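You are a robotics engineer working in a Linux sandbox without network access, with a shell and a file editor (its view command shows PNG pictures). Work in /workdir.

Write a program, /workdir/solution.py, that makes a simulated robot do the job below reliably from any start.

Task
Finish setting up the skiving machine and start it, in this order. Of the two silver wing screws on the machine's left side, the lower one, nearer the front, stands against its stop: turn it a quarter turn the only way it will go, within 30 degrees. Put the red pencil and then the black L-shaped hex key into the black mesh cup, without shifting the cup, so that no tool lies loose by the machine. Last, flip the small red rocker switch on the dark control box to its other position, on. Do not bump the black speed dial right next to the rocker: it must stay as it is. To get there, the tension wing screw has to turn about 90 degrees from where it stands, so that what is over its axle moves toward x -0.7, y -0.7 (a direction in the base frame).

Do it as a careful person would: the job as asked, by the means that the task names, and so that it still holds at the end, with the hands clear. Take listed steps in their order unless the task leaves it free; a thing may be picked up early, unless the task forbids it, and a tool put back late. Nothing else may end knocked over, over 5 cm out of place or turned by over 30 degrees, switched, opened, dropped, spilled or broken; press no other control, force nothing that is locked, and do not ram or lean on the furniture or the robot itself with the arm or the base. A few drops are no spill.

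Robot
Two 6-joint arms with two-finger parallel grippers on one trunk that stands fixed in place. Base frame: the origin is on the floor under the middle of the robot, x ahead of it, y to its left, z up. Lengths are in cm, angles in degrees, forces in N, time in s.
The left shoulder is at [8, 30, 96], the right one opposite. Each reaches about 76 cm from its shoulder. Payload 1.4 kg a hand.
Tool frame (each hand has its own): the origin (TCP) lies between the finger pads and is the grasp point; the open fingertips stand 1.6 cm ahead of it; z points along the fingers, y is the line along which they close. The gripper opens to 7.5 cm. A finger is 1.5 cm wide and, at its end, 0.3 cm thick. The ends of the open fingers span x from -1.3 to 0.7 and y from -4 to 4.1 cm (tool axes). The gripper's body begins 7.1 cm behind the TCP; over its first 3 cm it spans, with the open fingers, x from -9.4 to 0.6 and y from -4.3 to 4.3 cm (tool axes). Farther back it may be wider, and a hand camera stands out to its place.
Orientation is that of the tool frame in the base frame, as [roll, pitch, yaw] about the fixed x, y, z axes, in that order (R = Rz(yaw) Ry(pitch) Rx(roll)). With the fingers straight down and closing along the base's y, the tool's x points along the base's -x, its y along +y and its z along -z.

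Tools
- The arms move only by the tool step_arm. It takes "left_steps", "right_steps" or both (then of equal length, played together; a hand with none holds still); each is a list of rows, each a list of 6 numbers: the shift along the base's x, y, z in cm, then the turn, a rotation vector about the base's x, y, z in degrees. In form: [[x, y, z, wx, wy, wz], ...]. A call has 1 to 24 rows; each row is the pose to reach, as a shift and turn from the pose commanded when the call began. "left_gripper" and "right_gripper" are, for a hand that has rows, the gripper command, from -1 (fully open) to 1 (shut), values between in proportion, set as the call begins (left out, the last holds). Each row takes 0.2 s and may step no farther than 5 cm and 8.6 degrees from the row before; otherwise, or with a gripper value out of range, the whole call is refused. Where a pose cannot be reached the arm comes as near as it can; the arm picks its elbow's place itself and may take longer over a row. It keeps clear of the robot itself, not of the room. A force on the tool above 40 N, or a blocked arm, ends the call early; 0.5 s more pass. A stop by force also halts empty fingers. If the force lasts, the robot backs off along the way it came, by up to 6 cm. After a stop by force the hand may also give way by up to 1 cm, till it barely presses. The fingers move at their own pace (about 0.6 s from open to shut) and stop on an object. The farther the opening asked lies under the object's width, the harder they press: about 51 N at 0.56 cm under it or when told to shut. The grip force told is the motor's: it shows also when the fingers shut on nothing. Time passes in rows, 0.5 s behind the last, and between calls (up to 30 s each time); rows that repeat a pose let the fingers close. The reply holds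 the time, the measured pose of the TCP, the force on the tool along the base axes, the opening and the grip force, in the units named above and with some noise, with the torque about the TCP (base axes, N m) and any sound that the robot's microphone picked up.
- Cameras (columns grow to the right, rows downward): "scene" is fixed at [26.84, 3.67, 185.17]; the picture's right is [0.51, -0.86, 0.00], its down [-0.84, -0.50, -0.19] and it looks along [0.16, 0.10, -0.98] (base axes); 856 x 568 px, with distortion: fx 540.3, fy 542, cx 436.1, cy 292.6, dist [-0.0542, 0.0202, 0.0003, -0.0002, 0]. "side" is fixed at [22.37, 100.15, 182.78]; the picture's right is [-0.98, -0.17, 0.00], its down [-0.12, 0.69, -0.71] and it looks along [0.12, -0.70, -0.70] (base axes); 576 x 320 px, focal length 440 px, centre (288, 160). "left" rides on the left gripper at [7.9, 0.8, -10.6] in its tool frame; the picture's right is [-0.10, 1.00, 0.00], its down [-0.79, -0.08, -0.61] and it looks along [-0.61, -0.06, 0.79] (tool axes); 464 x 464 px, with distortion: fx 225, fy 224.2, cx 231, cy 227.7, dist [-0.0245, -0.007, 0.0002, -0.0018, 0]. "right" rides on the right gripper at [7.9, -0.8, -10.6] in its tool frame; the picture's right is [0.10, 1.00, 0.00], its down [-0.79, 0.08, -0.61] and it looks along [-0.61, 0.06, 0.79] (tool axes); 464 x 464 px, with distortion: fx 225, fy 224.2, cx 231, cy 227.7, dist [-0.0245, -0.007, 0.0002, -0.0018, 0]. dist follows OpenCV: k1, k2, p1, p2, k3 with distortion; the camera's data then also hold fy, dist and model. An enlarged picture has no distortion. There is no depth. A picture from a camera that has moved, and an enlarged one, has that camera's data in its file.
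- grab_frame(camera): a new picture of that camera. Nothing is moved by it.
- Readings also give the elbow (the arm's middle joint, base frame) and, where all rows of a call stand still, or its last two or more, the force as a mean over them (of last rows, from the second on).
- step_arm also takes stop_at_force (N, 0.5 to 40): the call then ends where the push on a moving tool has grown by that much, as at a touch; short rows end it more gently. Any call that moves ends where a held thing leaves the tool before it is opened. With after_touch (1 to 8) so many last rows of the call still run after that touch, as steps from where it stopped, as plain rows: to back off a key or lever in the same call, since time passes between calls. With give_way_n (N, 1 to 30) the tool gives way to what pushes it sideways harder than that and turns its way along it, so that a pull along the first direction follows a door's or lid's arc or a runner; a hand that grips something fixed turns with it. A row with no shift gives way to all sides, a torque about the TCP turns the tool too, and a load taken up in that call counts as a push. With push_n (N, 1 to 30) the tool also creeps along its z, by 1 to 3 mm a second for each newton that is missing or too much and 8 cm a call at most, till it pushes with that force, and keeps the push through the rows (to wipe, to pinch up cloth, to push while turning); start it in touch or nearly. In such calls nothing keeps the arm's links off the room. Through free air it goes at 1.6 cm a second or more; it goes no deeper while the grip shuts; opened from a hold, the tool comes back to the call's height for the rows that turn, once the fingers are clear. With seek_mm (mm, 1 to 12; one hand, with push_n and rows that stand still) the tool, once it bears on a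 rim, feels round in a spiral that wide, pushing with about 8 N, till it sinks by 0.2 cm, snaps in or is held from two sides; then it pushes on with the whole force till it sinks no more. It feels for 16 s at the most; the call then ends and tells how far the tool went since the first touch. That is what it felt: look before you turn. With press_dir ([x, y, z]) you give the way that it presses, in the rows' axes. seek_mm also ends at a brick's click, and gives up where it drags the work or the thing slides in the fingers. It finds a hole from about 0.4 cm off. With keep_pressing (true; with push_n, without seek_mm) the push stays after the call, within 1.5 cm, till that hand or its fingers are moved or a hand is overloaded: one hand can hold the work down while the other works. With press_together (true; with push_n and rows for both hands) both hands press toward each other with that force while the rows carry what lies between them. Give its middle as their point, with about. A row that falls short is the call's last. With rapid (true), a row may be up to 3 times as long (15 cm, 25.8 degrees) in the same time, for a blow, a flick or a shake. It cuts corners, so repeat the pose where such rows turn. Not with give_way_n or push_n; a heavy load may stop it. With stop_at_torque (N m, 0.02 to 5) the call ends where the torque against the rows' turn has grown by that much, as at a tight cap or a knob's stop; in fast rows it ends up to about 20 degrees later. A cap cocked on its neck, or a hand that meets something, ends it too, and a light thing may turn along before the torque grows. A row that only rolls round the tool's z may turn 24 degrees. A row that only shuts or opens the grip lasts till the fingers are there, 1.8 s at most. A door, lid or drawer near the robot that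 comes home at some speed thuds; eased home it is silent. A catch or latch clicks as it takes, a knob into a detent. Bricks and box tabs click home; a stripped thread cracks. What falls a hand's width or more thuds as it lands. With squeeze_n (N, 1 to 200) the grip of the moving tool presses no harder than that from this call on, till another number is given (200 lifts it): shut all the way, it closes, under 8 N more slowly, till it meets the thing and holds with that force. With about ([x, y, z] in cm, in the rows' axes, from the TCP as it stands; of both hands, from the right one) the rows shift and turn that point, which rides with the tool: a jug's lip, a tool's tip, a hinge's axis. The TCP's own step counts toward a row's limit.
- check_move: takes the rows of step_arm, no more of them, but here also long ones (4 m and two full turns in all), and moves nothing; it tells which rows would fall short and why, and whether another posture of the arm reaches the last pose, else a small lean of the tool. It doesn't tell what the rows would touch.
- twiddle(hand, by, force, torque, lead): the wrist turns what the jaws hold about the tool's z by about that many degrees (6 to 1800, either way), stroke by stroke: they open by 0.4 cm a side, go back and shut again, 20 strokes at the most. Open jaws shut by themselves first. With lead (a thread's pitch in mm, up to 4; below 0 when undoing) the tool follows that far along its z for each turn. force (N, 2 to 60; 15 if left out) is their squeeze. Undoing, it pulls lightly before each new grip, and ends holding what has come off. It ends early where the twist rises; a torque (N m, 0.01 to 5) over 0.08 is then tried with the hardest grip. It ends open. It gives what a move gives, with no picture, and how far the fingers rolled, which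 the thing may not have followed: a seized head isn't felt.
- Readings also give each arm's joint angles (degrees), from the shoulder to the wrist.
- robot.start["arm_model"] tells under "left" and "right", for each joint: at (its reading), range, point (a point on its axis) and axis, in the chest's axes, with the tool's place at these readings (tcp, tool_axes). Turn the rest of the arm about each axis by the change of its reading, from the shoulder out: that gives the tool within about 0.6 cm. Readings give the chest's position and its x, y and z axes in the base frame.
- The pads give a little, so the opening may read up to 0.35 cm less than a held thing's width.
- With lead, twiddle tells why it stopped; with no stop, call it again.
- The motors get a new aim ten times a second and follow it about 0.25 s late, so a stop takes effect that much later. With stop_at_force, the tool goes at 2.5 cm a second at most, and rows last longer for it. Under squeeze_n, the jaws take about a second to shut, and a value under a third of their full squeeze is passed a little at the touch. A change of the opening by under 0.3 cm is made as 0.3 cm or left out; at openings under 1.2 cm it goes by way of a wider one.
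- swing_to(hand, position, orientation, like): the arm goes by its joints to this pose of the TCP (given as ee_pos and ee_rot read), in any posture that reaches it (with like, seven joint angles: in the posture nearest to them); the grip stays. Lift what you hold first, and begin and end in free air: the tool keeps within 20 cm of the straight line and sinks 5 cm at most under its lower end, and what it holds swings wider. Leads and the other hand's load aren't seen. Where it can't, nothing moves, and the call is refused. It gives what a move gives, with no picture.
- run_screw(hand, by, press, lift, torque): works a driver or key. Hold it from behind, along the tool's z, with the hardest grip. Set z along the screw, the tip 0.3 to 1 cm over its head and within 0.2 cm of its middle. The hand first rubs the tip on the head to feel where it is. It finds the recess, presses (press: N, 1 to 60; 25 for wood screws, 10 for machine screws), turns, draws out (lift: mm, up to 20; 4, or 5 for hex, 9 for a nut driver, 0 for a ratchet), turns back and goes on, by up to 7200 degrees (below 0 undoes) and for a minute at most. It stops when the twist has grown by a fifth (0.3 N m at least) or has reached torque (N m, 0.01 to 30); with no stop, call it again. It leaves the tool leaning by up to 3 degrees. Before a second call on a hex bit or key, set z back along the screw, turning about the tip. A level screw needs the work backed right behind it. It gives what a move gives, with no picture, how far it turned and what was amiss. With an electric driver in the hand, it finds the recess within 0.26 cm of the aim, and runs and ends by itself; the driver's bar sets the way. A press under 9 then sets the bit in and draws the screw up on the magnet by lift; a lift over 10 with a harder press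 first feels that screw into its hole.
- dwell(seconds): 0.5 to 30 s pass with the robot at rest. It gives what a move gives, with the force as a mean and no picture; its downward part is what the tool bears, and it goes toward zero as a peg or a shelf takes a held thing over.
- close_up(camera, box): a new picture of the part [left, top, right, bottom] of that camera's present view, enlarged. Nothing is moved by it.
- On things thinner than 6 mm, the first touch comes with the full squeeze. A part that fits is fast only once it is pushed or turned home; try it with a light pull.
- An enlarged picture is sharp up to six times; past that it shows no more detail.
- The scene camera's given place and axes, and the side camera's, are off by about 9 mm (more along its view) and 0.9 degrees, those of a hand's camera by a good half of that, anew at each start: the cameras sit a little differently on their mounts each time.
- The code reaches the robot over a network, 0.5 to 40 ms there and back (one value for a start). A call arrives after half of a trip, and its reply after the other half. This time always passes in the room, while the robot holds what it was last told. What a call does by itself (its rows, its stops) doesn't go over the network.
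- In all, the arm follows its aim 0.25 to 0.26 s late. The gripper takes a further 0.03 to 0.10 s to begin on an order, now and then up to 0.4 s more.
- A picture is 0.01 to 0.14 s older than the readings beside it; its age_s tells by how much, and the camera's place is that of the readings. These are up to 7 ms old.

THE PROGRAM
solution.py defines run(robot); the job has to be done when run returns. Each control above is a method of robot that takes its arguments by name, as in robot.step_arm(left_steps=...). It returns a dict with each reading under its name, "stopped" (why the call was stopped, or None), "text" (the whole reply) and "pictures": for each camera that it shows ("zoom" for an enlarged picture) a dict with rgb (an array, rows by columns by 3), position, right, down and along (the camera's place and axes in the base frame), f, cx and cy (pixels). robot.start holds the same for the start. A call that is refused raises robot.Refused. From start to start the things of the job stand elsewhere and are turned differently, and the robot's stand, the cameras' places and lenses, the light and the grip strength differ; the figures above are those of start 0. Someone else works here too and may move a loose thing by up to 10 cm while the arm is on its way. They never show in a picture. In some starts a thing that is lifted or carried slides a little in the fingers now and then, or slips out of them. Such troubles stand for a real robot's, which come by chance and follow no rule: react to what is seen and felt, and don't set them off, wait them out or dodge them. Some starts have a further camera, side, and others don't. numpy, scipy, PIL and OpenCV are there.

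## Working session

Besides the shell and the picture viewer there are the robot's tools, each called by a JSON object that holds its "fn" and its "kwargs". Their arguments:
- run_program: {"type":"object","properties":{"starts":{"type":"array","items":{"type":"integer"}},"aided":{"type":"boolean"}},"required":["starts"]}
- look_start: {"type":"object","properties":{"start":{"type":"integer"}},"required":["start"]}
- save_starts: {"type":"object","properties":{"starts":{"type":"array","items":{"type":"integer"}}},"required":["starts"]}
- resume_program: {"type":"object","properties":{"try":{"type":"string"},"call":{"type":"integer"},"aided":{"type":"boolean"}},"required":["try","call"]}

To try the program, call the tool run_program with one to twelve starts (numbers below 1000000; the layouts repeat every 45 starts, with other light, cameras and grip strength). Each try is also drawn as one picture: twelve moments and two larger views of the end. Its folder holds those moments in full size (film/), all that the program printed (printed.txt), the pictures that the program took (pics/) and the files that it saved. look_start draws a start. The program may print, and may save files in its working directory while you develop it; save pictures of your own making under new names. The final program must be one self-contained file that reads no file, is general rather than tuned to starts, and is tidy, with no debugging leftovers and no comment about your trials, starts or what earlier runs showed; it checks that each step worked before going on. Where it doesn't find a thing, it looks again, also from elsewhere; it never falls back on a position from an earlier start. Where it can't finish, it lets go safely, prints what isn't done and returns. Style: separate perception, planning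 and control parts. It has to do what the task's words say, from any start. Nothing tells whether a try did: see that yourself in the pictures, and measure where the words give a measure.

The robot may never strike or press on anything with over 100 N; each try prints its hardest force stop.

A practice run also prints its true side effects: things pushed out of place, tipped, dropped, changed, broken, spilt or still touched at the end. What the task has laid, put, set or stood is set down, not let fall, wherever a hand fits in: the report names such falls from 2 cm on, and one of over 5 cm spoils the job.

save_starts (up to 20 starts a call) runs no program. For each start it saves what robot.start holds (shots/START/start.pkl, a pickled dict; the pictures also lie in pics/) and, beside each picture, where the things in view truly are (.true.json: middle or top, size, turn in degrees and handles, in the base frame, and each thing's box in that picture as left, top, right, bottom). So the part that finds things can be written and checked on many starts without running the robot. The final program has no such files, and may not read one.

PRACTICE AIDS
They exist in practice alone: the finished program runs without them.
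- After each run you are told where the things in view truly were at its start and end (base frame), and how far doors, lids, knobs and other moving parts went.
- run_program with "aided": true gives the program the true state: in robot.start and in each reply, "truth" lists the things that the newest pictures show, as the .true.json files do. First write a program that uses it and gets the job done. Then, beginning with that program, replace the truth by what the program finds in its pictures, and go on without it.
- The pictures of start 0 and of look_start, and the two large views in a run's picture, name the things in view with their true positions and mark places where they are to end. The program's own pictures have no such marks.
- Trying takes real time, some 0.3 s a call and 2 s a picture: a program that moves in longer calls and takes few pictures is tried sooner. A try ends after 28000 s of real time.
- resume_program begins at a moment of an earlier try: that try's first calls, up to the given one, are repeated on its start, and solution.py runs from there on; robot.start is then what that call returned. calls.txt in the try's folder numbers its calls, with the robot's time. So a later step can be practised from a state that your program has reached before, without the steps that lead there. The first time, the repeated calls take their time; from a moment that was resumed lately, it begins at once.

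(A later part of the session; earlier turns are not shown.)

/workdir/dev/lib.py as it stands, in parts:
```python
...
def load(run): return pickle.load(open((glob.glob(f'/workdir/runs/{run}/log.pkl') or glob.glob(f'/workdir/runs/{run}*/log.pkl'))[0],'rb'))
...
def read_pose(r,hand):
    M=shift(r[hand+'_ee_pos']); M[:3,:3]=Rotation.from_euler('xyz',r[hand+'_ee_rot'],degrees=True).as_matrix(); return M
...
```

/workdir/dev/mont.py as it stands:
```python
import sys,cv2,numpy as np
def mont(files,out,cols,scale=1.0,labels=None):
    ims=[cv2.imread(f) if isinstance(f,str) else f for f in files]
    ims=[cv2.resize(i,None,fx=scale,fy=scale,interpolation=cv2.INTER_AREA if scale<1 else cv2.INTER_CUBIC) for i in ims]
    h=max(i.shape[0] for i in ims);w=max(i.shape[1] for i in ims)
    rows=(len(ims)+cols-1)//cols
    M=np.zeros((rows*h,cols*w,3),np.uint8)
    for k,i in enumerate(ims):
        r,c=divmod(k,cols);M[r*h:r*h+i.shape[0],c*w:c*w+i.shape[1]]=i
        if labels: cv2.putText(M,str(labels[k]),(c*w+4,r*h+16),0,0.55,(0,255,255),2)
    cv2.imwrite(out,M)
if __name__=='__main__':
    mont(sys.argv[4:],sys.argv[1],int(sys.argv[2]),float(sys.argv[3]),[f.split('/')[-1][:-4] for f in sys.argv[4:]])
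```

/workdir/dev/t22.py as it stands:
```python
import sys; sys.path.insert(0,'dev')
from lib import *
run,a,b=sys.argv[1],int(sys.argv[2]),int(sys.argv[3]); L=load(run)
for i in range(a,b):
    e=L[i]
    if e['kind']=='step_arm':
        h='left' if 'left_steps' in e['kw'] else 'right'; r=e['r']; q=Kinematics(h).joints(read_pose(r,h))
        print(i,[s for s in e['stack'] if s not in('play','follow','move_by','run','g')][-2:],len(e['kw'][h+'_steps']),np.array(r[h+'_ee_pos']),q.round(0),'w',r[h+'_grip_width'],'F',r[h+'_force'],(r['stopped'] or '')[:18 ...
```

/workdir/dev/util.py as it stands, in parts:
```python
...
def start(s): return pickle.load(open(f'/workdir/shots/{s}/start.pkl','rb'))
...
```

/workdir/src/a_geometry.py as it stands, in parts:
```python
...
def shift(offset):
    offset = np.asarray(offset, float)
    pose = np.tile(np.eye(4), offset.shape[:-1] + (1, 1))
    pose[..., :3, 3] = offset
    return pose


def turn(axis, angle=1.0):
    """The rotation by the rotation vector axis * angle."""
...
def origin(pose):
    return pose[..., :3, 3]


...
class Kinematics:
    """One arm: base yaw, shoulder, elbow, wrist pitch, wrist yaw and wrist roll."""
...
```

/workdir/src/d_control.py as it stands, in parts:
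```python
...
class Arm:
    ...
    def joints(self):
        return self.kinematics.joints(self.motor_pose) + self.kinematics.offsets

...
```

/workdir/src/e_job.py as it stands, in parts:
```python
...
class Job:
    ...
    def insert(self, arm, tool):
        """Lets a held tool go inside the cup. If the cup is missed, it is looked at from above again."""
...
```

```bash
cd /workdir && cat runs/019_start19/trace.txt | cut -c1-250 | head -70; python3 dev/t22.py 019_start19 0 110 | cut -c1-200
```

```text
28  look_at_wings = 4 ((20 0.78 0.59) (4 1.06 0.62)) T[75.9, 9.5, 83.3] -180.0
28  > ratchet 90
28   plan_stroke <[75.  10.8 84.2] 0> = (-37 9 33) 
34   plan_stroke <[74.9 10.9 84.1] 1> = (-37 9 34) 
37   plan_stroke <[75.  10.8 84.1] 1> = (-37 9 34) 
40   STOP stopped in row 1 (left hand): the force on the tool passed its limit at 40 N (the readings are from after the stop); the commanded pose is now the measured one <[74.7 11.8 85.3] -122> aim-[0. 0. 0.] w4.64 F[-7.3 -0.3  0.7]
43   !! ratchet stopped in row 1 (left hand): the force on the tool passed its limit at 40 N (the readings are from after the stop); the commanded pose is now the measured one
49  look_at_wings = 22 ((22 1.49 0.71)) T[75.9, 9.5, 83.3] -162.7
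49  > ratchet 72.00
49   plan_stroke <[75.2 10.8 84.2] 1> = (-37 9 32) 
55   plan_stroke <[75.2 11.2 84.1] 1> = (-37 9 33) 
58   plan_stroke <[75.1 10.8 84.1] 1> = (-37 9 33) 
61   STOP stopped in row 1 (left hand): the force on the tool passed its limit at 40 N (the readings are from after the stop); the commanded pose is now the measured one <[74.4 11.5 84.2] -122> aim-[0. 0. 0.] w3.08 F[10.1 -0.3 -2.9]
64   !! ratchet stopped in row 1 (left hand): the force on the tool passed its limit at 40 N (the readings are from after the stop); the commanded pose is now the measured one
70  look_at_wings = 28 ((28 1.45 0.49)) T[75.9, 9.5, 83.3] -156.8
70  > ratchet 66.00
70   plan_stroke <[75.2 10.8 84.2] 1> = (-37 9 33) 
76   plan_stroke <[75.1 10.8 84.1] 1> = (-37 9 33) 
79   plan_stroke <[75.1 10.8 84.2] 1> = (-37 9 33) 
82   STOP stopped in row 1 (left hand): the force on the tool passed its limit at 40 N (the readings are from after the stop); the commanded pose is now the measured one <[74.  11.8 83.1] -121> aim-[0. 0. 0.] w3.31 F[15.4 -1.  -4.1]
85   !! ratchet stopped in row 1 (left hand): the force on the tool passed its limit at 40 N (the readings are from after the stop); the commanded pose is now the measured one
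88   STOP stopped in row 15 (left hand): the force on the tool passed its limit at 40 N (the readings are from after the stop); the commanded pose is now the measured one <[69.7 15.8 88.1] 37> aim-[0. 0. 0.] w7.49 F[-9.9 -0.3 -1.3]
88   no face L [75.2 10.8 84.2]
96  look_at_wings = 32 ((114 0.47 0.40) (32 1.48 0.52)) T[75.9, 9.5, 83.3] -153.3
96  > ratchet 62.00
96   plan_stroke <[75.1 10.8 84.2] 1> = (-37 9 33) 
102   plan_stroke <[75.1 10.8 84.2] 0> = (-37 9 33) 
105   plan_stroke <[75.1 10.7 84.3] 1> = (-37 9 33) 
107   STOP stopped in row 9 (left hand): the force on the tool passed its limit at 40 N (the readings are from after the stop); the commanded pose is now the measured one <[75.  11.6 85.6] -123> aim-[0. 0. 0.] w4.48 F[-5.2  0.5 -1.7]
108   STOP stopped in row 3 (left hand): the force on the tool passed its limit at 40 N (the readings are from after the stop); the commanded pose is now the measured one <[75.  11.7 86.4] -123> aim-[0. 0. 0.] w4.48 F[-1.7 -0.1 -2.1]
108   !! ratchet stopped in row 3 (left hand): the force on the tool passed its limit at 40 N (the readings are from after the stop); the commanded pose is now the measured one
109   STOP stopped in row 4 (left hand): the force on the tool passed its limit at 40 N (the readings are from after the stop); the commanded pose is now the measured one <[74.4 12.7 84.4] -125> aim-[0. 0. 0.] w4.48 F[-2.6 -0.3 -1. ]
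109   no face L [75.1 10.8 84.2]
115  look_at_wings = 48 ((48 1.46 0.74)) T[75.9, 9.5, 83.3] -137.0
115  > ratchet 46.00
115   plan_stroke <[75.2 10.8 84.2] 1> = (-37 9 32) 
121   plan_stroke <[75.2 10.8 84.4] 0> = (-37 9 32) 
124   plan_stroke <[75.2 10.7 84.2] 1> = (-37 9 32) 
131   !! ratchet the fingers are not on the collar
137  look_at_wings = 52 ((52 1.46 0.55)) T[75.9, 9.5, 83.3] -133.9
138  STOP stopped in row 2 (left hand): the force on the tool passed its limit at 40 N (the readings are from after the stop); the commanded pose is now the measured one <[69.9 15.4 87.3] 37> aim-[0. 0. 0.] w7.49 F[13.   0.  -1.8]
141  END cpu 59 t 288.4
2 ['get_ready'] 5 [39.64 30.   94.91] [ 0. 25. 81. 74. 91. -0.] w 7.49 F [0.6, -0.4, -1.6] 
3 ['get_ready', 'swing'] 12 [ 33.    39.58 119.66] [-20. -10.  68.  78.  90.  -0.] w 7.49 F [1.4, -1.5, 1.2] 
4 ['get_ready'] 5 [ 39.69 -30.11  94.84] [-0. 25. 81. 74. 90. -0.] w 7.49 F [1.1, 0.1, -1.8] 
5 ['get_ready', 'swing'] 12 [ 33.1  -39.8  119.41] [-20. -10.  68.  78.  90.  -0.] w 7.49 F [0.2, 0.4, -3.0] 
6 ['find_machine', 'swing'] 6 [ 42.19  43.17 119.64] [-20.  11.  47.  77.  90.   0.] w 7.49 F [-3.2, -2.4, -6.5] 
9 ['find_machine', 'swing'] 15 [ 39.53  10.74 119.13] [30. 12. 48. 77. 90.  0.] w 7.49 F [-0.5, 0.7, -3.4] 
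12 ['travel', 'swing'] 7 [ 47.52   2.17 112.79] [ 40.  30.  41.  65. 103. -20.] w 7.49 F [-4.8, 4.4, -5.7] 
16 ['travel', 'swing'] 11 [ 62.98  13.22 100.65] [ 11.  50.  37.  50.  63. -27.] w 7.49 F [-1.8, 0.6, -0.3] 
20 ['travel', 'swing'] 17 [71.04 14.45 89.77] [   2.   70.   40.   27.   27. -105.] w 7.49 F [-11.0, -1.0, 0.2] 
24 ['travel', 'swing'] 8 [70.96 14.3  88.99] [  3.  67.  47.  15.  31. -74.] w 7.49 F [8.8, 0.7, -0.9] 
28 ['ratchet', 'grip'] 6 [70.97 14.31 89.51] [  3.  67.  46.  16.  31. -74.] w 4.6 F [-4.4, 0.2, -0.3] 
29 ['travel', 'swing'] 14 [71.88 21.37 88.37] [ -3.  66.  53.  -3.  38. -13.] w 4.6 F [7.4, -0.4, -0.7] 
30 ['travel', 'swing'] 14 [73.1  27.87 91.99] [-10.  65.  58. -20.  46.  48.] w 4.6 F [8.5, 1.7, -1.9] 
31 ['travel', 'swing'] 10 [71.11 13.5  87.44] [  2.  70.  64. -28.  52.  89.] w 4.6 F [0.1, 0.1, 0.7] 
34 ['turn_screw', 'ratchet'] 10 [72.62 12.09 86.45] [  4.  75.  55. -25.  54.  89.] w 4.6 F [-8.7, 1.5, 3.4] 
37 ['turn_screw', 'ratchet'] 9 [73.92 11.1  85.96] [  5.  81.  45. -20.  55.  89.] w 4.6 F [-15.5, 2.1, 5.6] 
38 ['ratchet', 'arc'] 10 [75.27 11.   90.58] [ 5. 84. 25.  2. 54. 91.] w 4.64 F [-21.9, 2.9, 7.0] 
39 ['ratchet', 'grip'] 6 [74.32 11.24 86.18] [ 4. 84. 30.  0. 54. 92.] w 4.64 F [-7.3, -0.3, 0.7] stopped in row 1 (
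40 ['ratchet', 'grip'] 6 [74.44 11.09 86.34] [ 5. 85. 29.  1. 54. 92.] w 4.64 F [8.6, -0.3, -2.3] 
41 ['ratchet', 'back_off'] 17 [71.05 13.83 88.46] [  2.  68.  60. -12.  52.  91.] w 4.64 F [8.2, -0.8, -2.8] 
42 ['ratchet', 'grip'] 6 [71.05 13.82 88.54] [  2.  68.  60. -12.  52.  90.] w 7.49 F [6.4, -0.5, -2.4] 
43 ['travel', 'swing'] 7 [70.74 16.94 91.65] [-1. 65. 56. -9. 45. 65.] w 7.49 F [-0.4, -1.1, -2.1] 
44 ['travel', 'swing'] 18 [69.91 17.24 88.85] [  0.  67.  44.  14.  35. -22.] w 7.49 F [-9.9, -1.2, 0.3] 
45 ['travel', 'swing'] 18 [71.13 14.74 91.39] [   2.   72.   30.   38.   29. -109.] w 7.49 F [-15.0, -0.9, 0.0] 
49 ['ratchet', 'grip'] 6 [71.01 14.6  90.71] [   2.   73.   30.   38.   28. -109.] w 4.48 F [5.5, 0.2, -0.1] 
50 ['travel', 'swing'] 14 [72.38 14.02 96.71] [  4.  66.  32.  22.  39. -47.] w 4.48 F [0.7, -0.8, -1.9] 
51 ['travel', 'swing'] 14 [ 71.99  10.99 108.8 ] [ 6. 56. 38.  2. 50. 16.] w 4.48 F [1.1, 0.3, -1.1] 
52 ['travel', 'swing'] 17 [71.19 12.85 89.11] [  3.  69.  64. -29.  52.  89.] w 4.48 F [-4.9, 0.2, 2.5] 
55 ['turn_screw', 'ratchet'] 11 [73.06 12.15 88.08] [  4.  75.  53. -25.  53.  89.] w 4.48 F [-9.3, 1.3, 2.6] 
58 ['turn_screw', 'ratchet'] 9 [73.76 11.97 87.72] [  4.  80.  44. -18.  51.  89.] w 4.52 F [-20.8, 6.5, 6.3] 
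59 ['ratchet', 'arc'] 9 [74.46 10.78 87.63] [ 5. 84. 29.  2. 54. 91.] w 4.48 F [-14.6, 1.6, 2.4] 
60 ['ratchet', 'grip'] 6 [74.04 10.88 85.15] [ 5. 86. 28.  3. 54. 91.] w 3.08 F [10.1, -0.3, -2.9] stopped in row 1 (
61 ['ratchet', 'grip'] 6 [74.02 10.88 84.82] [ 5. 86. 29.  3. 54. 91.] w 4.56 F [14.2, -1.8, -2.4] 
62 ['ratchet', 'back_off'] 18 [70.56 13.72 86.72] [ 2. 68. 59. -9. 52. 90.] w 4.56 F [12.1, -0.6, -3.2] 
63 ['ratchet', 'grip'] 6 [70.5  13.77 86.78] [ 2. 68. 60. -9. 52. 89.] w 7.45 F [4.0, -0.6, -1.5] 
64 ['travel', 'swing'] 11 [69.55 18.79 92.04] [-3. 62. 55.  2. 44. 41.] w 7.45 F [3.6, -0.8, -1.6] 
65 ['travel', 'swing'] 11 [69.4  25.03 98.62] [-7. 56. 48. 16. 36. -9.] w 7.45 F [1.0, -0.7, -1.5] 
66 ['travel', 'swing'] 20 [71.07 14.72 90.38] [   2.   69.   38.   29.   28. -105.] w 7.45 F [0.1, 0.7, 0.3] 
70 ['ratchet', 'grip'] 6 [71.06 14.61 90.18] [   2.   70.   37.   30.   28. -105.] w 4.79 F [2.5, 1.5, 0.3] 
71 ['travel', 'swing'] 17 [71.76 18.06 89.42] [ -0.  68.  44.   7.  36. -25.] w 4.79 F [8.7, 0.7, -0.6] 
72 ['travel', 'swing'] 17 [73.31 19.74 96.62] [ -3.  65.  51. -16.  45.  55.] w 4.79 F [3.0, 0.1, -1.5] 
73 ['travel', 'swing'] 9 [71.1  13.43 88.37] [  3.  69.  65. -29.  52.  88.] w 4.79 F [0.9, 0.1, 2.5] 
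76 ['turn_screw', 'ratchet'] 11 [72.74 11.98 87.16] [  4.  75.  54. -25.  54.  89.] w 4.79 F [-8.3, 1.4, 1.7] 
79 ['turn_screw', 'ratchet'] 9 [73.88 11.13 86.67] [  5.  80.  46. -21.  54.  89.] w 4.79 F [-9.9, 1.6, 2.0] 
80 ['ratchet', 'arc'] 9 [74.47 11.06 87.47] [ 5. 84. 29.  3. 54. 91.] w 4.79 F [-16.3, 2.1, 3.2] 
81 ['ratchet', 'grip'] 6 [73.73 11.17 84.05] [ 5. 86. 29.  5. 54. 91.] w 3.31 F [15.4, -1.0, -4.1] stopped in row 1 (
82 ['ratchet', 'grip'] 6 [74.02 11.15 84.76] [ 5. 86. 29.  4. 54. 91.] w 4.6 F [15.3, -1.2, -3.6] 
83 ['ratchet', 'back_off'] 18 [70.53 13.87 86.61] [ 2. 68. 59. -7. 52. 90.] w 4.6 F [7.2, -0.2, -2.5] 
84 ['ratchet', 'grip'] 6 [70.51 13.89 86.74] [ 2. 68. 59. -8. 52. 89.] w 7.49 F [6.6, -1.0, -2.3] 
85 ['travel', 'swing'] 14 [70.49 16.81 96.31] [-1. 64. 46.  0. 38. 32.] w 7.49 F [7.3, 0.5, 0.2] 
86 ['travel', 'swing'] 15 [70.77 17.1  92.29] [  0.  68.  36.  22.  32. -38.] w 7.49 F [-9.8, 0.1, 0.0] 
87 ['travel', 'swing'] 15 [70.38 15.06 89.23] [   2.   74.   28.   42.   29. -105.] w 7.49 F [-9.9, -0.3, -1.3] stopped in row 15 
88 ['travel', 'swing'] 8 [71.59 14.06 90.49] [  3.  68.  41.  18.  32. -73.] w 7.49 F [15.2, 1.7, -1.2] 
92 ['travel', 'swing'] 5 [71.43 14.64 90.73] [  2.  71.  36.  26.  27. -90.] w 7.49 F [-9.5, -0.3, 0.5] 
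96 ['ratchet', 'grip'] 6 [71.4  14.7  90.58] [  2.  72.  34.  28.  27. -91.] w 4.48 F [0.3, 0.7, 0.3] 
97 ['travel', 'swing'] 16 [71.77 18.25 89.3 ] [ -0.  69.  42.  10.  39. -17.] w 4.48 F [8.2, 1.3, -0.4] 
98 ['travel', 'swing'] 16 [73.72 20.33 94.48] [-3. 65. 50. -8. 50. 58.] w 4.48 F [8.8, 0.9, -0.8] 
99 ['travel', 'swing'] 7 [71.22 13.41 88.23] [  3.  69.  63. -26.  53.  87.] w 4.48 F [0.2, 0.3, 1.4] 
102 ['turn_screw', 'ratchet'] 11 [72.92 11.98 87.13] [  4.  75.  53. -22.  54.  88.] w 4.48 F [-9.4, 1.5, 2.0] 
105 ['turn_screw', 'ratchet'] 9 [74.29 11.37 86.69] [  4.  81.  42. -17.  54.  88.] w 4.48 F [-10.6, 2.6, 2.7] 
106 ['ratchet', 'arc'] 10 [74.62 11.07 86.36] [ 5. 87. 24.  3. 54. 91.] w 4.48 F [-5.2, 0.5, -1.7] stopped in row 9 (
107 ['ratchet', 'grip'] 6 [74.62 11.13 87.22] [ 5. 85. 28.  1. 54. 91.] w 4.48 F [-1.7, -0.1, -2.1] stopped in row 3 (
108 ['travel', 'swing'] 7 [74.12 12.1  85.23] [ 4. 85. 29.  3. 54. 83.] w 4.48 F [-2.6, -0.3, -1.0] stopped in row 4 (
109 ['travel', 'swing'] 5 [73.05 16.15 92.06] [-1. 78. 28. 10. 45. 64.] w 4.48 F [4.2, -0.2, -2.0] 
```

```bash
cd /workdir && cat > dev/t24.py <<'EOF'
import sys; sys.path.insert(0,'dev')
from lib import *
run,a,b=sys.argv[1],int(sys.argv[2]),int(sys.argv[3]); L=load(run)
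cmd={}
for i,e in enumerate(L[:b]):
    if e['kind']=='step_arm':
        h='left' if 'left_steps' in e['kw'] else 'right'; r=e['r']; K=Kinematics(h)
        if h not in cmd: cmd[h]=None
        rows=np.array(e['kw'][h+'_steps']); P=read_pose(r,h)
        if cmd[h] is None:
            cmd[h]=shift((0,0,0))@P; cmd[h][2,3]+=0; 
            s=pickle.load(open(glob.glob(f'runs/{run}/log.pkl')[0],'rb')); 
            cmd[h]=P.copy()
        else:
            c=turn(rows[-1,3:])@cmd[h]; c[:3,3]=cmd[h][:3,3]+rows[-1,:3]; cmd[h]=c
        want=cmd[h].copy()
        if r['stopped'] and 'measured' in r['stopped']: cmd[h]=P.copy()
        if i>=a:
            q=K.joints(P)
            print(i,[s for s in e['stack'] if s not in('play','follow','move_by','run','g')][-1],len(rows),'cmd',origin(want).round(1),'d',(origin(P)-origin(want)).round(1),q.round(0),'dq',(q-K.joints(want)).round(1),'w',r[h+'_grip_width'],'F',r[h+'_force'],'t',r['t'],(r['stopped'] or '')[:18])
EOF
python3 dev/t24.py 019_start19 0 64 | cut -c1-220; python3 - <<'EOF'
import sys; sys.path.insert(0,'/workdir/dev')
from lib import *
L=load('019_start19')
for i in (38,39,60): print(L[i]['r']['text']); print(np.array(L[i]['kw']['left_steps']))
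EOF
```

```text
2 get_ready 5 cmd [39.6 30.  94.9] d [0. 0. 0.] [ 0. 25. 81. 74. 91. -0.] dq [0. 0. 0. 0. 0. 0.] w 7.49 F [0.6, -0.4, -1.6] t 1.6 
3 swing 12 cmd [ 32.6  39.8 119.1] d [ 0.4 -0.2  0.5] [-20. -10.  68.  78.  90.  -0.] dq [ 0.5  0.7 -1.7  0.2 -0.3  0. ] w 7.49 F [1.4, -1.5, 1.2] t 4.6 
4 get_ready 5 cmd [ 39.7 -30.1  94.8] d [0. 0. 0.] [-0. 25. 81. 74. 90. -0.] dq [0. 0. 0. 0. 0. 0.] w 7.49 F [1.1, 0.1, -1.8] t 6.1 
5 swing 12 cmd [ 32.7 -39.9 119.1] d [0.4 0.1 0.3] [-20. -10.  68.  78.  90.  -0.] dq [ 0.7  0.7 -1.1 -0.1  0.6  0.2] w 7.49 F [0.2, 0.4, -3.0] t 9.0 
6 swing 6 cmd [ 42.1  43.2 119. ] d [ 0.1 -0.   0.7] [-20.  11.  47.  77.  90.   0.] dq [ 0.1 -0.2 -0.8 -0.4  0.1  0.3] w 7.49 F [-3.2, -2.4, -6.5] t 10.8 
9 swing 15 cmd [ 39.2  10.7 119. ] d [0.3 0.  0.2] [30. 12. 48. 77. 90.  0.] dq [-0.2  0.3 -0.5 -0.3  0.2  0.1] w 7.49 F [-0.5, 0.7, -3.4] t 27.8 
12 swing 7 cmd [ 47.5   2.  111.9] d [-0.   0.2  0.9] [ 40.  30.  41.  65. 103. -20.] dq [-0.5 -0.3 -1.6  0.8 -1.1  0.1] w 7.49 F [-4.8, 4.4, -5.7] t 44.6 
16 swing 11 cmd [62.7 13.3 99.5] d [ 0.3 -0.   1.1] [ 11.  50.  37.  50.  63. -27.] dq [-0.   0.7 -3.4  1.6 -0.1  0.1] w 7.49 F [-1.8, 0.6, -0.3] t 48.5 
20 swing 17 cmd [70.9 14.5 88.6] d [ 0.1 -0.1  1.2] [   2.   70.   40.   27.   27. -105.] dq [ 0.   0.5 -3.5  3.4 -0.4 -0.7] w 7.49 F [-11.0, -1.0, 0.2] t 53.5 
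24 swing 8 cmd [70.9 14.2 89.3] d [ 0.1  0.1 -0.3] [  3.  67.  47.  15.  31. -74.] dq [-0.4  1.5 -2.4  1.4 -1.4 -0. ] w 7.49 F [8.8, 0.7, -0.9] t 56.8 
28 grip 6 cmd [70.9 14.2 89.3] d [0.1 0.2 0.3] [  3.  67.  46.  16.  31. -74.] dq [-0.4  1.2 -3.   2.3 -1.4 -0. ] w 4.6 F [-4.4, 0.2, -0.3] t 60.0 
29 swing 14 cmd [71.9 21.7 88.8] d [-0.  -0.3 -0.5] [ -3.  66.  53.  -3.  38. -13.] dq [ 0.1  0.8 -0.1 -1.2 -0.7  0.9] w 4.6 F [7.4, -0.4, -0.7] t 63.5 
30 swing 14 cmd [73.  28.2 92.5] d [ 0.1 -0.3 -0.5] [-10.  65.  58. -20.  46.  48.] dq [ 0.3  0.5  0.1 -0.7  0.6  0.5] w 4.6 F [8.5, 1.7, -1.9] t 66.8 
31 swing 10 cmd [70.7 13.3 85.9] d [0.4 0.2 1.5] [  2.  70.  64. -28.  52.  89.] dq [-0.  -1.6 -0.1  1.   0.8 -0.2] w 4.6 F [0.1, 0.1, 0.7] t 69.3 
34 ratchet 10 cmd [72.4 11.9 85.1] d [0.2 0.2 1.3] [  4.  75.  55. -25.  54.  89.] dq [-0.1 -1.9  1.3 -0.5  0.7 -0. ] w 4.6 F [-8.7, 1.5, 3.4] t 72.9 
37 ratchet 9 cmd [73.7 10.9 84.7] d [0.2 0.2 1.3] [  5.  81.  45. -20.  55.  89.] dq [-0.  -1.9  1.5 -0.7  0.8 -0.3] w 4.6 F [-15.5, 2.1, 5.6] t 76.1 
38 arc 10 cmd [74.  10.9 84.9] d [1.2 0.1 5.7] [ 5. 84. 25.  2. 54. 91.] dq [ 0.  -4.9  1.9 -4.7  1.1  0.2] w 4.64 F [-21.9, 2.9, 7.0] t 78.6 
39 grip 6 cmd [74.  10.9 84.9] d [0.3 0.3 1.3] [ 4. 84. 30.  0. 54. 92.] dq [-0.2 -4.   7.3 -6.6  0.3  0.6] w 4.64 F [-7.3, -0.3, 0.7] t 79.7 stopped in row 1 (
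40 grip 6 cmd [74.3 11.2 86.2] d [ 0.1 -0.1  0.2] [ 5. 85. 29.  1. 54. 92.] dq [ 0.1  0.7 -1.4  0.3  0.  -0. ] w 4.64 F [8.6, -0.3, -2.3] t 81.4 
41 back_off 17 cmd [70.8 14.3 88.2] d [ 0.2 -0.4  0.3] [  2.  68.  60. -12.  52.  91.] dq [ 0.5  0.1 -0.6 -0.1  0.6  0.5] w 4.64 F [8.2, -0.8, -2.8] t 85.3 
42 grip 6 cmd [70.8 14.3 88.2] d [ 0.2 -0.4  0.4] [  2.  68.  60. -12.  52.  90.] dq [ 0.5  0.1 -0.7 -0.2  0.5  0.1] w 7.49 F [6.4, -0.5, -2.4] t 87.2 
43 swing 7 cmd [70.3 17.2 91.6] d [ 0.4 -0.3  0. ] [-1. 65. 56. -9. 45. 65.] dq [ 0.2  1.5 -2.7  0.7 -0.3  0.2] w 7.49 F [-0.4, -1.1, -2.1] t 89.3 
44 swing 18 cmd [69.5 17.2 87. ] d [0.5 0.1 1.9] [  0.  67.  44.  14.  35. -22.] dq [-0.2  1.  -6.4  5.8 -1.  -1.8] w 7.49 F [-9.9, -1.2, 0.3] t 93.4 
45 swing 18 cmd [70.7 14.7 89.2] d [0.4 0.1 2.2] [   2.   72.   30.   38.   29. -109.] dq [  0.1   2.9 -11.8  11.1   1.2  -3.6] w 7.49 F [-15.0, -0.9, 0.0] t 97.6 
49 grip 6 cmd [70.7 14.7 89.2] d [ 0.3 -0.1  1.5] [   2.   73.   30.   38.   28. -109.] dq [  0.2   3.5 -11.8  11.1   0.9  -3.5] w 4.48 F [5.5, 0.2, -0.1] t 102.7 
50 swing 14 cmd [72.1 14.  96.4] d [ 0.3 -0.   0.3] [  4.  66.  32.  22.  39. -47.] dq [ -0.2   5.3 -12.4  10.4  -1.3  -3. ] w 4.48 F [0.7, -0.8, -1.9] t 106.5 
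51 swing 14 cmd [ 71.6  11.1 108.1] d [ 0.4 -0.1  0.7] [ 6. 56. 38.  2. 50. 16.] dq [-0.3  3.9 -9.4  6.3 -1.9 -1.4] w 4.48 F [1.1, 0.3, -1.1] t 109.8 
52 swing 17 cmd [70.8 13.3 86.5] d [ 0.4 -0.5  2.6] [  3.  69.  64. -29.  52.  89.] dq [ 0.3 -1.8 -1.   0.2 -0.3 -0.3] w 4.48 F [-4.9, 0.2, 2.5] t 113.7 
55 ratchet 11 cmd [72.8 12.2 85.7] d [ 0.3 -0.1  2.4] [  4.  75.  53. -25.  53.  89.] dq [-0.  -1.9  0.  -0.7 -0.4 -0.5] w 4.48 F [-9.3, 1.3, 2.6] t 117.6 
58 ratchet 9 cmd [73.9 10.9 85.3] d [-0.1  1.   2.4] [  4.  80.  44. -18.  51.  89.] dq [-1.4 -2.  -0.5  1.5 -3.6 -0.6] w 4.52 F [-20.8, 6.5, 6.3] t 121.1 
59 arc 9 cmd [74.3 10.9 85.4] d [ 0.2 -0.1  2.2] [ 5. 84. 29.  2. 54. 91.] dq [ 0.  -2.8  2.7 -2.9 -0.3 -0.1] w 4.48 F [-14.6, 1.6, 2.4] t 123.4 
60 grip 6 cmd [74.3 10.9 85.4] d [-0.2 -0.  -0.3] [ 5. 86. 28.  3. 54. 91.] dq [-0.  -0.9  2.4 -1.4 -0.2  0.2] w 3.08 F [10.1, -0.3, -2.9] t 125.1 stopped in row 1 (
61 grip 6 cmd [74.  10.9 85.2] d [-0.  -0.  -0.3] [ 5. 86. 29.  3. 54. 91.] dq [ 0.   0.3  0.1 -0.4  0.  -0.1] w 4.56 F [14.2, -1.8, -2.4] t 126.8 
62 back_off 18 cmd [70.6 13.9 87.3] d [-0.  -0.2 -0.6] [ 2. 68. 59. -9. 52. 90.] dq [ 0.2  0.5 -0.1  0.3  0.6  0.1] w 4.56 F [12.1, -0.6, -3.2] t 130.9 
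63 grip 6 cmd [70.6 13.9 87.3] d [-0.1 -0.1 -0.6] [ 2. 68. 60. -9. 52. 89.] dq [ 0.2  0.3  0.   0.5  0.5 -0.3] w 7.45 F [4.0, -0.6, -1.5] t 132.9 
t: 78.6
left_ee_pos: [75.27, 11.0, 90.58]
left_ee_rot: [-107.0, -12.9, -128.2]
left_force: [-21.9, 2.9, 7.0]
left_wrist_torque: [0.12, -0.05, 0.02]
left_grip_width: 4.64
left_grip_force: 1.9
left_joint angles: [4.7, 83.5, 0.0, 25.0, 2.1, 54.4, 91.2]
left_elbow: [34.12, 27.69, 99.0]
right_ee_pos: [33.0, -39.8, 119.66]
right_ee_rot: [-179.7, 44.0, 160.1]
right_force: [0.7, -0.3, -0.7]
right_wrist_torque: [-0.05, -0.08, -0.01]
right_grip_width: 7.49
right_grip_force: 0.0
right_joint angles: [-19.8, -9.8, 0.0, 68.1, 77.8, 90.3, 0.1]
right_elbow: [3.69, -29.19, 122.01]
left joints allow a turn about the tool's z of: [10.0, -20.0]
chest position: [-0.03, 0.01, 96.02]
chest axes: [[1.0, 0.0, 0.0001], [0.0, 1.0, 0.0], [-0.0001, 0.0, 1.0]]
[[ 0.01 -0.    0.01 -0.    0.49 -0.  ]
 [ 0.05 -0.    0.03 -0.02  1.88 -0.01]
 [ 0.1  -0.01  0.06 -0.04  3.9  -0.01]
 [ 0.17 -0.01  0.09 -0.06  6.23 -0.02]
 [ 0.23 -0.01  0.12 -0.08  8.5  -0.03]
 [ 0.29 -0.02  0.14 -0.1  10.42 -0.04]
 [ 0.33 -0.02  0.16 -0.11 11.72 -0.04]
 [ 0.35 -0.02  0.17 -0.12 12.37 -0.04]
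 [ 0.36 -0.02  0.17 -0.12 12.56 -0.04]
 [ 0.36 -0.02  0.17 -0.12 12.56 -0.04]]
t: 79.7
left_ee_pos: [74.32, 11.24, 86.18]
left_ee_rot: [-110.7, -16.0, -127.6]
left_force: [-7.3, -0.3, 0.7]
left_mean force: [-32.72, 3.47, 8.55]
left_wrist_torque: [0.05, 0.05, 0.09]
left_grip_width: 4.64
left_grip_force: 0.0
left_joint angles: [4.4, 84.6, 0.0, 29.9, 0.5, 53.6, 91.6]
left_elbow: [34.2, 27.79, 98.49]
right_ee_pos: [33.01, -39.81, 119.65]
right_ee_rot: [-179.7, 43.9, 160.1]
right_force: [1.4, 1.0, -1.6]
right_mean force: [1.13, -0.19, 0.49]
right_wrist_torque: [-0.03, 0.03, 0.0]
right_grip_width: 7.49
right_grip_force: 0.0
right_joint angles: [-19.8, -9.8, 0.0, 68.1, 77.8, 90.3, 0.1]
right_elbow: [3.69, -29.19, 122.01]
left joints allow a turn about the tool's z of: [30.0, -20.0]
chest position: [-0.01, 0.01, 96.02]
chest axes: [[1.0, 0.0, -0.0001], [0.0, 1.0, 0.0], [0.0001, 0.0, 1.0]]
stops so far: 1, the hardest at 40 N
stopped in row 1 (left hand): the force on the tool passed its limit at 40 N (the readings are from after the stop); the commanded pose is now the measured one
[[ 0.  0.  0. -0. -0.  0.]
 [ 0.  0.  0. -0. -0.  0.]
 [ 0.  0.  0. -0. -0.  0.]
 [ 0.  0.  0. -0. -0.  0.]
 [ 0.  0.  0. -0. -0.  0.]
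 [ 0.  0.  0. -0. -0.  0.]]
t: 125.1
left_ee_pos: [74.04, 10.88, 85.15]
left_ee_rot: [-112.9, -16.9, -127.1]
left_force: [10.1, -0.3, -2.9]
left_mean force: [-19.01, 1.65, 1.93]
left_wrist_torque: [-0.03, 0.08, 0.0]
left_grip_width: 3.08
left_grip_force: 0.1
left_joint angles: [4.8, 85.5, 0.0, 28.9, 2.9, 54.0, 91.4]
left_elbow: [34.19, 27.59, 98.08]
right_ee_pos: [33.0, -39.84, 119.68]
right_ee_rot: [-179.7, 44.0, 160.1]
right_force: [-0.2, 1.7, -1.3]
right_mean force: [0.07, 0.41, -0.41]
right_wrist_torque: [0.0, 0.02, -0.01]
right_grip_width: 7.49
right_grip_force: 0.1
right_joint angles: [-19.9, -9.8, 0.0, 68.0, 77.8, 90.3, 0.0]
right_elbow: [3.69, -29.19, 122.01]
left joints allow a turn about the tool's z of: [20.0, -20.0]
chest position: [-0.02, 0.01, 96.02]
chest axes: [[1.0, 0.0, 0.0], [0.0, 1.0, 0.0], [0.0, 0.0, 1.0]]
stops so far: 2, the hardest at 40 N
stopped in row 1 (left hand): the force on the tool passed its limit at 40 N (the readings are from after the stop); the commanded pose is now the measured one
[[ 0. -0.  0. -0. -0. -0.]
 [ 0. -0.  0. -0. -0. -0.]
 [ 0. -0.  0. -0. -0. -0.]
 [ 0. -0.  0. -0. -0. -0.]
 [ 0. -0.  0. -0. -0. -0.]
 [ 0. -0.  0. -0. -0. -0.]]
```

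```bash
cd /workdir && cat > dev/t24.py <<'EOF'
import sys; sys.path.insert(0,'dev')
from lib import *
def track(run):
    L=load(run); s=int(run.split('start')[1])%45; S=pickle.load(open(f'shots/{s}/start.pkl','rb'))
    cmd={h:read_pose(S,h) for h in ('left','right')}
    for i,e in enumerate(L):
        if e['kind']=='step_arm':
            h='left' if 'left_steps' in e['kw'] else 'right'; r=e['r']; K=Kinematics(h)
            rows=np.array(e['kw'][h+'_steps']); P=read_pose(r,h)
            c=turn(rows[-1,3:])@cmd[h]; c[:3,3]=cmd[h][:3,3]+rows[-1,:3]; cmd[h]=c
            if r['stopped'] and 'measured' in r['stopped']: cmd[h]=P.copy()
            yield i,e,h,K,c,P,r
if __name__=='__main__':
  run,a,b=sys.argv[1],int(sys.argv[2]),int(sys.argv[3])
  for i,e,h,K,want,P,r in track(run):
    if a<=i<b:
        q=np.delete(r[h+'_joint angles'],2)
        print(i,[s for s in e['stack'] if s not in('play','follow','move_by','run','g')][-1][:7],len(e['kw'][h+'_steps']),'d',(origin(P)-origin(want)).round(1),K.joints(want).round(0),'dq',(q-K.joints(want)).round(1),'w',r[h+'_grip_width'],'F',r[h+'_force'],(r['stopped'] or '')[:18])
EOF
python3 dev/t24.py 019_start19 0 62 | cut -c1-220;  python3 dev/t24.py 019_start13 20 75 | cut -c1-220
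```

```text
2 get_rea 5 d [-0.2  0.  -0.6] [ 0. 24. 81. 75. 90. -0.] dq [-0.1  0.4  0.7 -0.3  0.  -0.1] w 7.49 F [0.6, -0.4, -1.6] 
3 swing 12 d [ 0.2 -0.2 -0.1] [-20. -10.  68.  78.  90.   0.] dq [ 0.2  0.4 -0.3  0.1 -0.4 -0.1] w 7.49 F [1.4, -1.5, 1.2] 
4 get_rea 5 d [-0.1 -0.1 -0.6] [-0. 24. 81. 75. 90. -0.] dq [-0.2  0.7  0.6 -0.3  0.  -0.1] w 7.49 F [1.1, 0.1, -1.8] 
5 swing 12 d [ 0.3 -0.  -0.3] [-20. -10.  68.  78.  90.   0.] dq [ 0.4  0.4  0.4 -0.3  0.4  0.1] w 7.49 F [0.2, 0.4, -3.0] 
6 swing 6 d [-0.1 -0.   0.1] [-20.  12.  46.  78.  90.   0.] dq [-0.1 -0.9  1.3 -0.9  0.   0.2] w 7.49 F [-3.2, -2.4, -6.5] 
9 swing 15 d [ 0.1  0.  -0.4] [30. 12. 46. 78. 90. -0.] dq [ 0.  -0.4  1.6 -0.8  0.3  0.2] w 7.49 F [-0.5, 0.7, -3.4] 
12 swing 7 d [-0.2  0.2  0.4] [ 40.  31.  41.  64. 104. -20.] dq [-0.2 -0.6 -0.2  0.5 -0.5  0.5] w 7.49 F [-4.8, 4.4, -5.7] 
16 swing 11 d [ 0.1 -0.   0.5] [ 11.  49.  40.  49.  63. -27.] dq [ 0.2  0.5 -2.1  1.4  0.6 -0.2] w 7.49 F [-1.8, 0.6, -0.3] 
20 swing 17 d [-0.1 -0.1  0.6] [   2.   71.   39.   27.   27. -105.] dq [ 0.2 -1.3  1.1 -0.2  0.7 -0. ] w 7.49 F [-11.0, -1.0, 0.2] 
24 swing 8 d [-0.1  0.2 -0.8] [  3.  66.  47.  15.  31. -74.] dq [-0.2  0.7  0.1 -0.  -0.4 -0.2] w 7.49 F [8.8, 0.7, -0.9] 
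28 grip 6 d [-0.1  0.2 -0.3] [  3.  66.  47.  15.  31. -74.] dq [-0.2  0.5 -0.6  1.1 -0.4 -0.2] w 4.6 F [-4.4, 0.2, -0.3] 
29 swing 14 d [-0.2 -0.3 -1.1] [ -4.  65.  52.  -3.  39. -13.] dq [ 0.2  0.9  0.2 -0.1 -0.4 -0.1] w 4.6 F [7.4, -0.4, -0.7] 
30 swing 14 d [-0.1 -0.3 -1. ] [-10.  64.  58. -20.  46.  48.] dq [ 0.2  1.1 -0.2 -0.  -0.1 -0.1] w 4.6 F [8.5, 1.7, -1.9] 
31 swing 10 d [0.2 0.2 0.9] [  3.  71.  64. -29.  52.  89.] dq [-0.2 -0.7 -0.4  0.4 -0.2 -0.3] w 4.6 F [0.1, 0.1, 0.7] 
34 ratchet 10 d [0.  0.2 0.8] [  4.  76.  54. -24.  54.  89.] dq [-0.2 -0.9  0.9 -1.  -0.3 -0.1] w 4.6 F [-8.7, 1.5, 3.4] 
37 ratchet 9 d [0.  0.2 0.7] [  5.  82.  44. -19.  55.  90.] dq [-0.1 -0.7  0.7 -1.  -0.2 -0.3] w 4.6 F [-15.5, 2.1, 5.6] 
38 arc 10 d [1.  0.1 5.1] [ 5. 87. 24.  7. 54. 91.] dq [-0.1 -3.9  1.3 -5.   0.1  0.1] w 4.64 F [-21.9, 2.9, 7.0] 
39 grip 6 d [0.1 0.3 0.7] [ 5. 87. 24.  7. 54. 91.] dq [-0.4 -2.8  6.2 -6.6 -0.7  0.5] w 4.64 F [-7.3, -0.3, 0.7] stopped in row 1 (
40 grip 6 d [ 0.1 -0.1  0.2] [ 4. 84. 30.  0. 54. 92.] dq [ 0.2  0.4 -1.   0.2  0.1 -0. ] w 4.64 F [8.6, -0.3, -2.3] 
41 back_of 17 d [ 0.2 -0.4  0.3] [  2.  68.  60. -12.  51.  90.] dq [ 0.4  0.1 -0.6 -0.1  0.6  0.5] w 4.64 F [8.2, -0.8, -2.8] 
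42 grip 6 d [ 0.2 -0.4  0.4] [  2.  68.  60. -12.  51.  90.] dq [ 0.4  0.1 -0.6 -0.3  0.5  0.1] w 7.49 F [6.4, -0.5, -2.4] 
43 swing 7 d [ 0.4 -0.3  0. ] [ -2.  63.  59. -10.  45.  65.] dq [ 0.2  1.4 -2.6  0.7 -0.2  0.2] w 7.49 F [-0.4, -1.1, -2.1] 
44 swing 18 d [0.5 0.1 1.9] [  0.  66.  50.   9.  36. -20.] dq [-0.2  1.1 -6.3  5.8 -1.  -1.8] w 7.49 F [-9.9, -1.2, 0.3] 
45 swing 18 d [0.4 0.1 2.2] [   2.   69.   42.   27.   28. -106.] dq [  0.    2.8 -11.7  11.1   1.1  -3.7] w 7.49 F [-15.0, -0.9, 0.0] 
49 grip 6 d [ 0.3 -0.1  1.5] [   2.   69.   42.   27.   28. -106.] dq [  0.1   3.3 -11.4  11.    0.9  -3.5] w 4.48 F [5.5, 0.2, -0.1] 
50 swing 14 d [ 0.3 -0.   0.3] [  4.  61.  44.  11.  40. -44.] dq [ -0.2   5.2 -12.5  10.4  -1.3  -3. ] w 4.48 F [0.7, -0.8, -1.9] 
51 swing 14 d [ 0.4 -0.1  0.7] [ 7. 52. 47. -5. 52. 18.] dq [-0.3  3.9 -9.5  6.3 -1.9 -1.3] w 4.48 F [1.1, 0.3, -1.1] 
52 swing 17 d [ 0.4 -0.5  2.6] [  3.  71.  65. -30.  53.  89.] dq [ 0.4 -1.8 -1.   0.2 -0.3 -0.3] w 4.48 F [-4.9, 0.2, 2.5] 
55 ratchet 11 d [ 0.3 -0.1  2.4] [  4.  77.  53. -24.  54.  89.] dq [-0.1 -1.9 -0.1 -0.7 -0.4 -0.5] w 4.48 F [-9.3, 1.3, 2.6] 
58 ratchet 9 d [-0.1  1.   2.4] [  5.  82.  44. -20.  55.  90.] dq [-1.4 -2.  -0.4  1.4 -3.6 -0.6] w 4.52 F [-20.8, 6.5, 6.3] 
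59 arc 9 d [ 0.2 -0.1  2.2] [ 5. 87. 26.  5. 54. 91.] dq [ 0.1 -2.7  2.4 -2.7 -0.3 -0.1] w 4.48 F [-14.6, 1.6, 2.4] 
60 grip 6 d [-0.2 -0.  -0.3] [ 5. 87. 26.  5. 54. 91.] dq [-0.  -1.1  2.9 -1.8 -0.2  0.3] w 3.08 F [10.1, -0.3, -2.9] stopped in row 1 (
61 grip 6 d [-0.  -0.  -0.3] [ 5. 86. 28.  3. 54. 91.] dq [-0.   0.3  0.1 -0.4 -0.  -0.1] w 4.56 F [14.2, -1.8, -2.4] 
23 swing 14 d [-0.3 -0.1  0.5] [ 12.  52.  38.  53.  70. -28.] dq [ 0.3 -0.4 -0.5  1.   0.5  0.4] w 7.5 F [-5.3, 0.0, -0.7] 
27 swing 10 d [-0.1 -0.1  0.9] [  8.  63.  33.  41.  46. -66.] dq [ 0.3 -1.   0.   0.2  0.7  0.5] w 7.5 F [-1.7, 0.1, 2.0] 
28 swing 10 d [ 0.1 -0.1  0.6] [   3.   75.   38.   25.   31. -107.] dq [ 0.1 -0.8  0.3 -0.1  0.5  0.4] w 7.5 F [-8.6, -0.9, 1.4] 
32 grip 6 d [ 0.1 -0.1  0.5] [   3.   75.   38.   25.   31. -107.] dq [ 0.1 -0.6  0.2 -0.2  0.4 -0.2] w 4.6 F [-4.1, -0.2, 1.4] 
33 swing 16 d [-0.3 -0.3 -1.3] [  2.  67.  42.  10.  46. -32.] dq [ 0.2  1.1  0.2  0.2 -0.4 -0.5] w 4.6 F [2.5, -1.5, -2.3] 
34 swing 16 d [-0.  -0.3 -1.4] [ 1. 59. 46. -4. 61. 43.] dq [ 0.2  1.1 -0.4  0.8 -0.4 -0.4] w 4.6 F [10.5, -0.5, -1.6] 
35 swing 13 d [0.2 0.2 1. ] [  7.  71.  62. -21.  70.  96.] dq [-0.3 -0.8 -0.5  0.7 -0.4 -0.6] w 4.6 F [0.6, 0.2, 1.6] 
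38 ratchet 13 d [0.1 0.2 0.8] [  8.  79.  48. -14.  72.  96.] dq [-0.2 -0.8  0.4 -0.2 -0.5 -0.3] w 4.6 F [-8.5, 1.9, 2.1] 
41 ratchet 12 d [0.1 0.3 0.7] [ 8. 86. 35. -8. 72. 96.] dq [-0.4 -1.   1.  -0.6 -0.4 -0.2] w 4.6 F [-9.2, 1.1, 2.3] 
42 arc 5 d [ 0.1  0.3 -0.1] [ 8. 88. 26.  3. 72. 97.] dq [-0.2  0.6 -1.2  0.9 -0.1 -0.5] w 4.6 F [9.1, -1.3, -1.2] 
43 grip 6 d [ 0.2  0.3 -0. ] [ 8. 88. 26.  3. 72. 97.] dq [-0.2  0.5 -0.3 -0.8  0.   0. ] w 2.18 F [1.2, -0.1, 0.6] 
44 grip 6 d [ 0.2  0.3 -0. ] [ 8. 88. 26.  3. 72. 97.] dq [-0.2  0.5 -0.3 -0.8  0.   0. ] w 2.17 F [0.7, -0.2, 0.2] 
45 arc 14 d [-0.3  0.3  0.1] [  8.  86.  39. -17.  72.  95.] dq [-0.5 -1.   0.2  3.1 -1.5 -0.1] w 1.92 F [-9.1, 2.8, 4.1] 
46 grip 6 d [0.  0.5 0.3] [  8.  86.  39. -17.  72.  95.] dq [-0.5 -0.7  0.2  1.3 -0.6 -0. ] w 4.62 F [-5.9, 1.4, 3.0] 
47 arc 8 d [-0.   0.3 -0.9] [ 8. 88. 26.  3. 72. 97.] dq [-0.3  1.9 -2.4  1.4 -0.1 -0.3] w 4.62 F [10.6, -1.1, -2.9] 
48 grip 6 d [ 0.2  0.5 -0.1] [ 8. 88. 26.  3. 72. 97.] dq [-0.3  0.7 -1.3  0.9  0.5  0. ] w 0.97 F [7.9, -0.9, 0.0] 
49 grip 6 d [ 0.2  0.5 -0.1] [ 8. 88. 26.  3. 72. 97.] dq [-0.3  0.6 -1.3  0.9  0.5  0. ] w 0.97 F [7.5, -0.9, -0.7] 
50 grip 6 d [-0.1  0.4 -0.8] [ 8. 88. 26.  3. 72. 97.] dq [-0.3 -0.   1.3 -0.6  0.3  0. ] w 4.58 F [-8.5, 2.3, 0.4] 
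51 back_of 11 d [-0.4  0.1 -1.9] [ 8. 78. 45. -6. 71. 97.] dq [ 0.1  1.3  0.9 -0.7  0.6  0.2] w 4.58 F [-6.6, -0.7, -1.6] 
52 back_of 11 d [-0.2 -0.2 -1.3] [  7.  68.  64. -14.  70.  96.] dq [ 0.2  1.3 -0.5  0.6  0.4  0.2] w 4.58 F [6.6, -1.8, -2.7] 
53 grip 6 d [-0.2 -0.2 -1.2] [  7.  68.  64. -14.  70.  96.] dq [ 0.2  1.2 -0.5  0.4  0.1  0.1] w 7.47 F [6.4, -1.1, -2.9] 
54 swing 13 d [ 0.1 -0.1 -1.6] [  6.  56.  55. -10.  64.  44.] dq [0.2 1.4 0.  0.1 0.4 0.3] w 7.47 F [1.3, -0.6, -2.7] 
55 swing 16 d [ 0.  -0.1  0.5] [  5.  66.  44.   9.  48. -30.] dq [ 0.2 -0.5  0.   0.2  0.3  0.1] w 7.47 F [-13.3, 0.1, 0.1] 
56 swing 16 d [ 0.1 -0.1  0.5] [   3.   76.   34.   28.   31. -104.] dq [ 0.2 -0.7  0.4 -0.2  0.4  0.1] w 7.47 F [-7.0, -0.1, 0.4] 
60 grip 6 d [ 0.  -0.1  0.4] [   3.   76.   34.   28.   31. -104.] dq [ 0.1 -0.5  0.1  0.1  0.3  0.1] w 4.77 F [-2.0, 0.0, 1.0] 
61 swing 17 d [-0.2  0.3 -1.3] [  6.  69.  39.   7.  49. -27.] dq [-0.3  0.9  0.4 -0.1 -0.4 -0.2] w 4.77 F [1.2, -0.1, -1.9] 
62 swing 17 d [ 0.1  0.2 -1.4] [  8.  62.  45. -14.  67.  50.] dq [-0.2  1.2 -0.4  0.7 -0.3 -0.4] w 4.77 F [5.7, -0.9, -0.4] 
63 swing 12 d [ 0.1 -0.3  1.1] [  7.  71.  63. -21.  71.  96.] dq [ 0.2 -0.8 -0.5  0.6 -0.4 -0.3] w 4.77 F [-0.7, -0.9, 1.9] 
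66 ratchet 13 d [0.  0.1 0.8] [  8.  79.  48. -15.  72.  96.] dq [-0.2 -0.6  0.1  0.1 -1.  -0.6] w 4.77 F [-8.8, 2.4, 2.9] 
69 ratchet 12 d [0.2 0.2 0.8] [ 8. 86. 34. -8. 72. 96.] dq [-0.3 -0.4 -0.5  0.2 -0.6 -0.3] w 4.77 F [-6.2, 1.2, 2.2] 
70 arc 5 d [ 0.1  0.2 -0.2] [ 8. 88. 26.  3. 72. 97.] dq [-0.1  0.6 -0.8  0.5  0.1 -0.3] w 4.77 F [9.3, -1.4, -2.5] 
71 grip 6 d [0.1 0.1 0. ] [ 8. 88. 26.  3. 72. 97.] dq [-0.1  0.2  0.1 -0.9  0.   0.1] w 1.89 F [2.3, -0.2, -0.1] 
72 grip 6 d [0.1 0.1 0. ] [ 8. 88. 26.  3. 72. 97.] dq [-0.1  0.2  0.1 -0.9  0.   0.1] w 1.89 F [0.5, -0.2, 0.0] 
73 arc 14 d [-0.2  0.2  0. ] [  8.  86.  38. -16.  72.  95.] dq [-0.3 -0.9  0.4  2.5 -1.   0.4] w 1.89 F [-5.1, 1.2, 2.6] 
74 grip 6 d [-0.   0.2  0.4] [  8.  86.  38. -16.  72.  95.] dq [-0.3 -0.9  0.3  1.3 -0.6  0.4] w 4.58 F [-5.5, 2.1, 2.5] 
```

```bash
cd /workdir && ls runs/019_start19 runs/019_start19/film | head -50; sed -n 30,48p runs/019_start19/calls.txt; cat runs/019_start19/printed.txt | head
```

```text
runs/019_start19:
calls.txt
film
film.png
log.pkl
pics
printed.txt
solution.py
trace.txt

runs/019_start19/film:
00_0s.png
01_45s.png
02_60s.png
03_79s.png
04_99s.png
05_114s.png
06_139s.png
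07_157s.png
08_189s.png
09_230s.png
10_257s.png
11_288s.png
30 63.5 s step_arm
31 66.8 s step_arm
32 69.3 s step_arm
33 69.3 s close_up
34 69.4 s close_up
35 72.9 s step_arm
36 73.0 s close_up
37 73.0 s close_up
38 76.1 s step_arm
39 78.6 s step_arm
40 79.7 s step_arm
41 81.4 s step_arm
42 85.3 s step_arm
43 87.2 s step_arm
44 89.3 s step_arm
45 93.4 s step_arm
46 97.6 s step_arm
47 97.6 s close_up
48 97.6 s close_up
Stopped: the wing screw stands 42 degrees off a quarter turn. Not done: turning the wing screw, putting the pencil into the cup, putting the hex key into the cup, switching the machine on.
```

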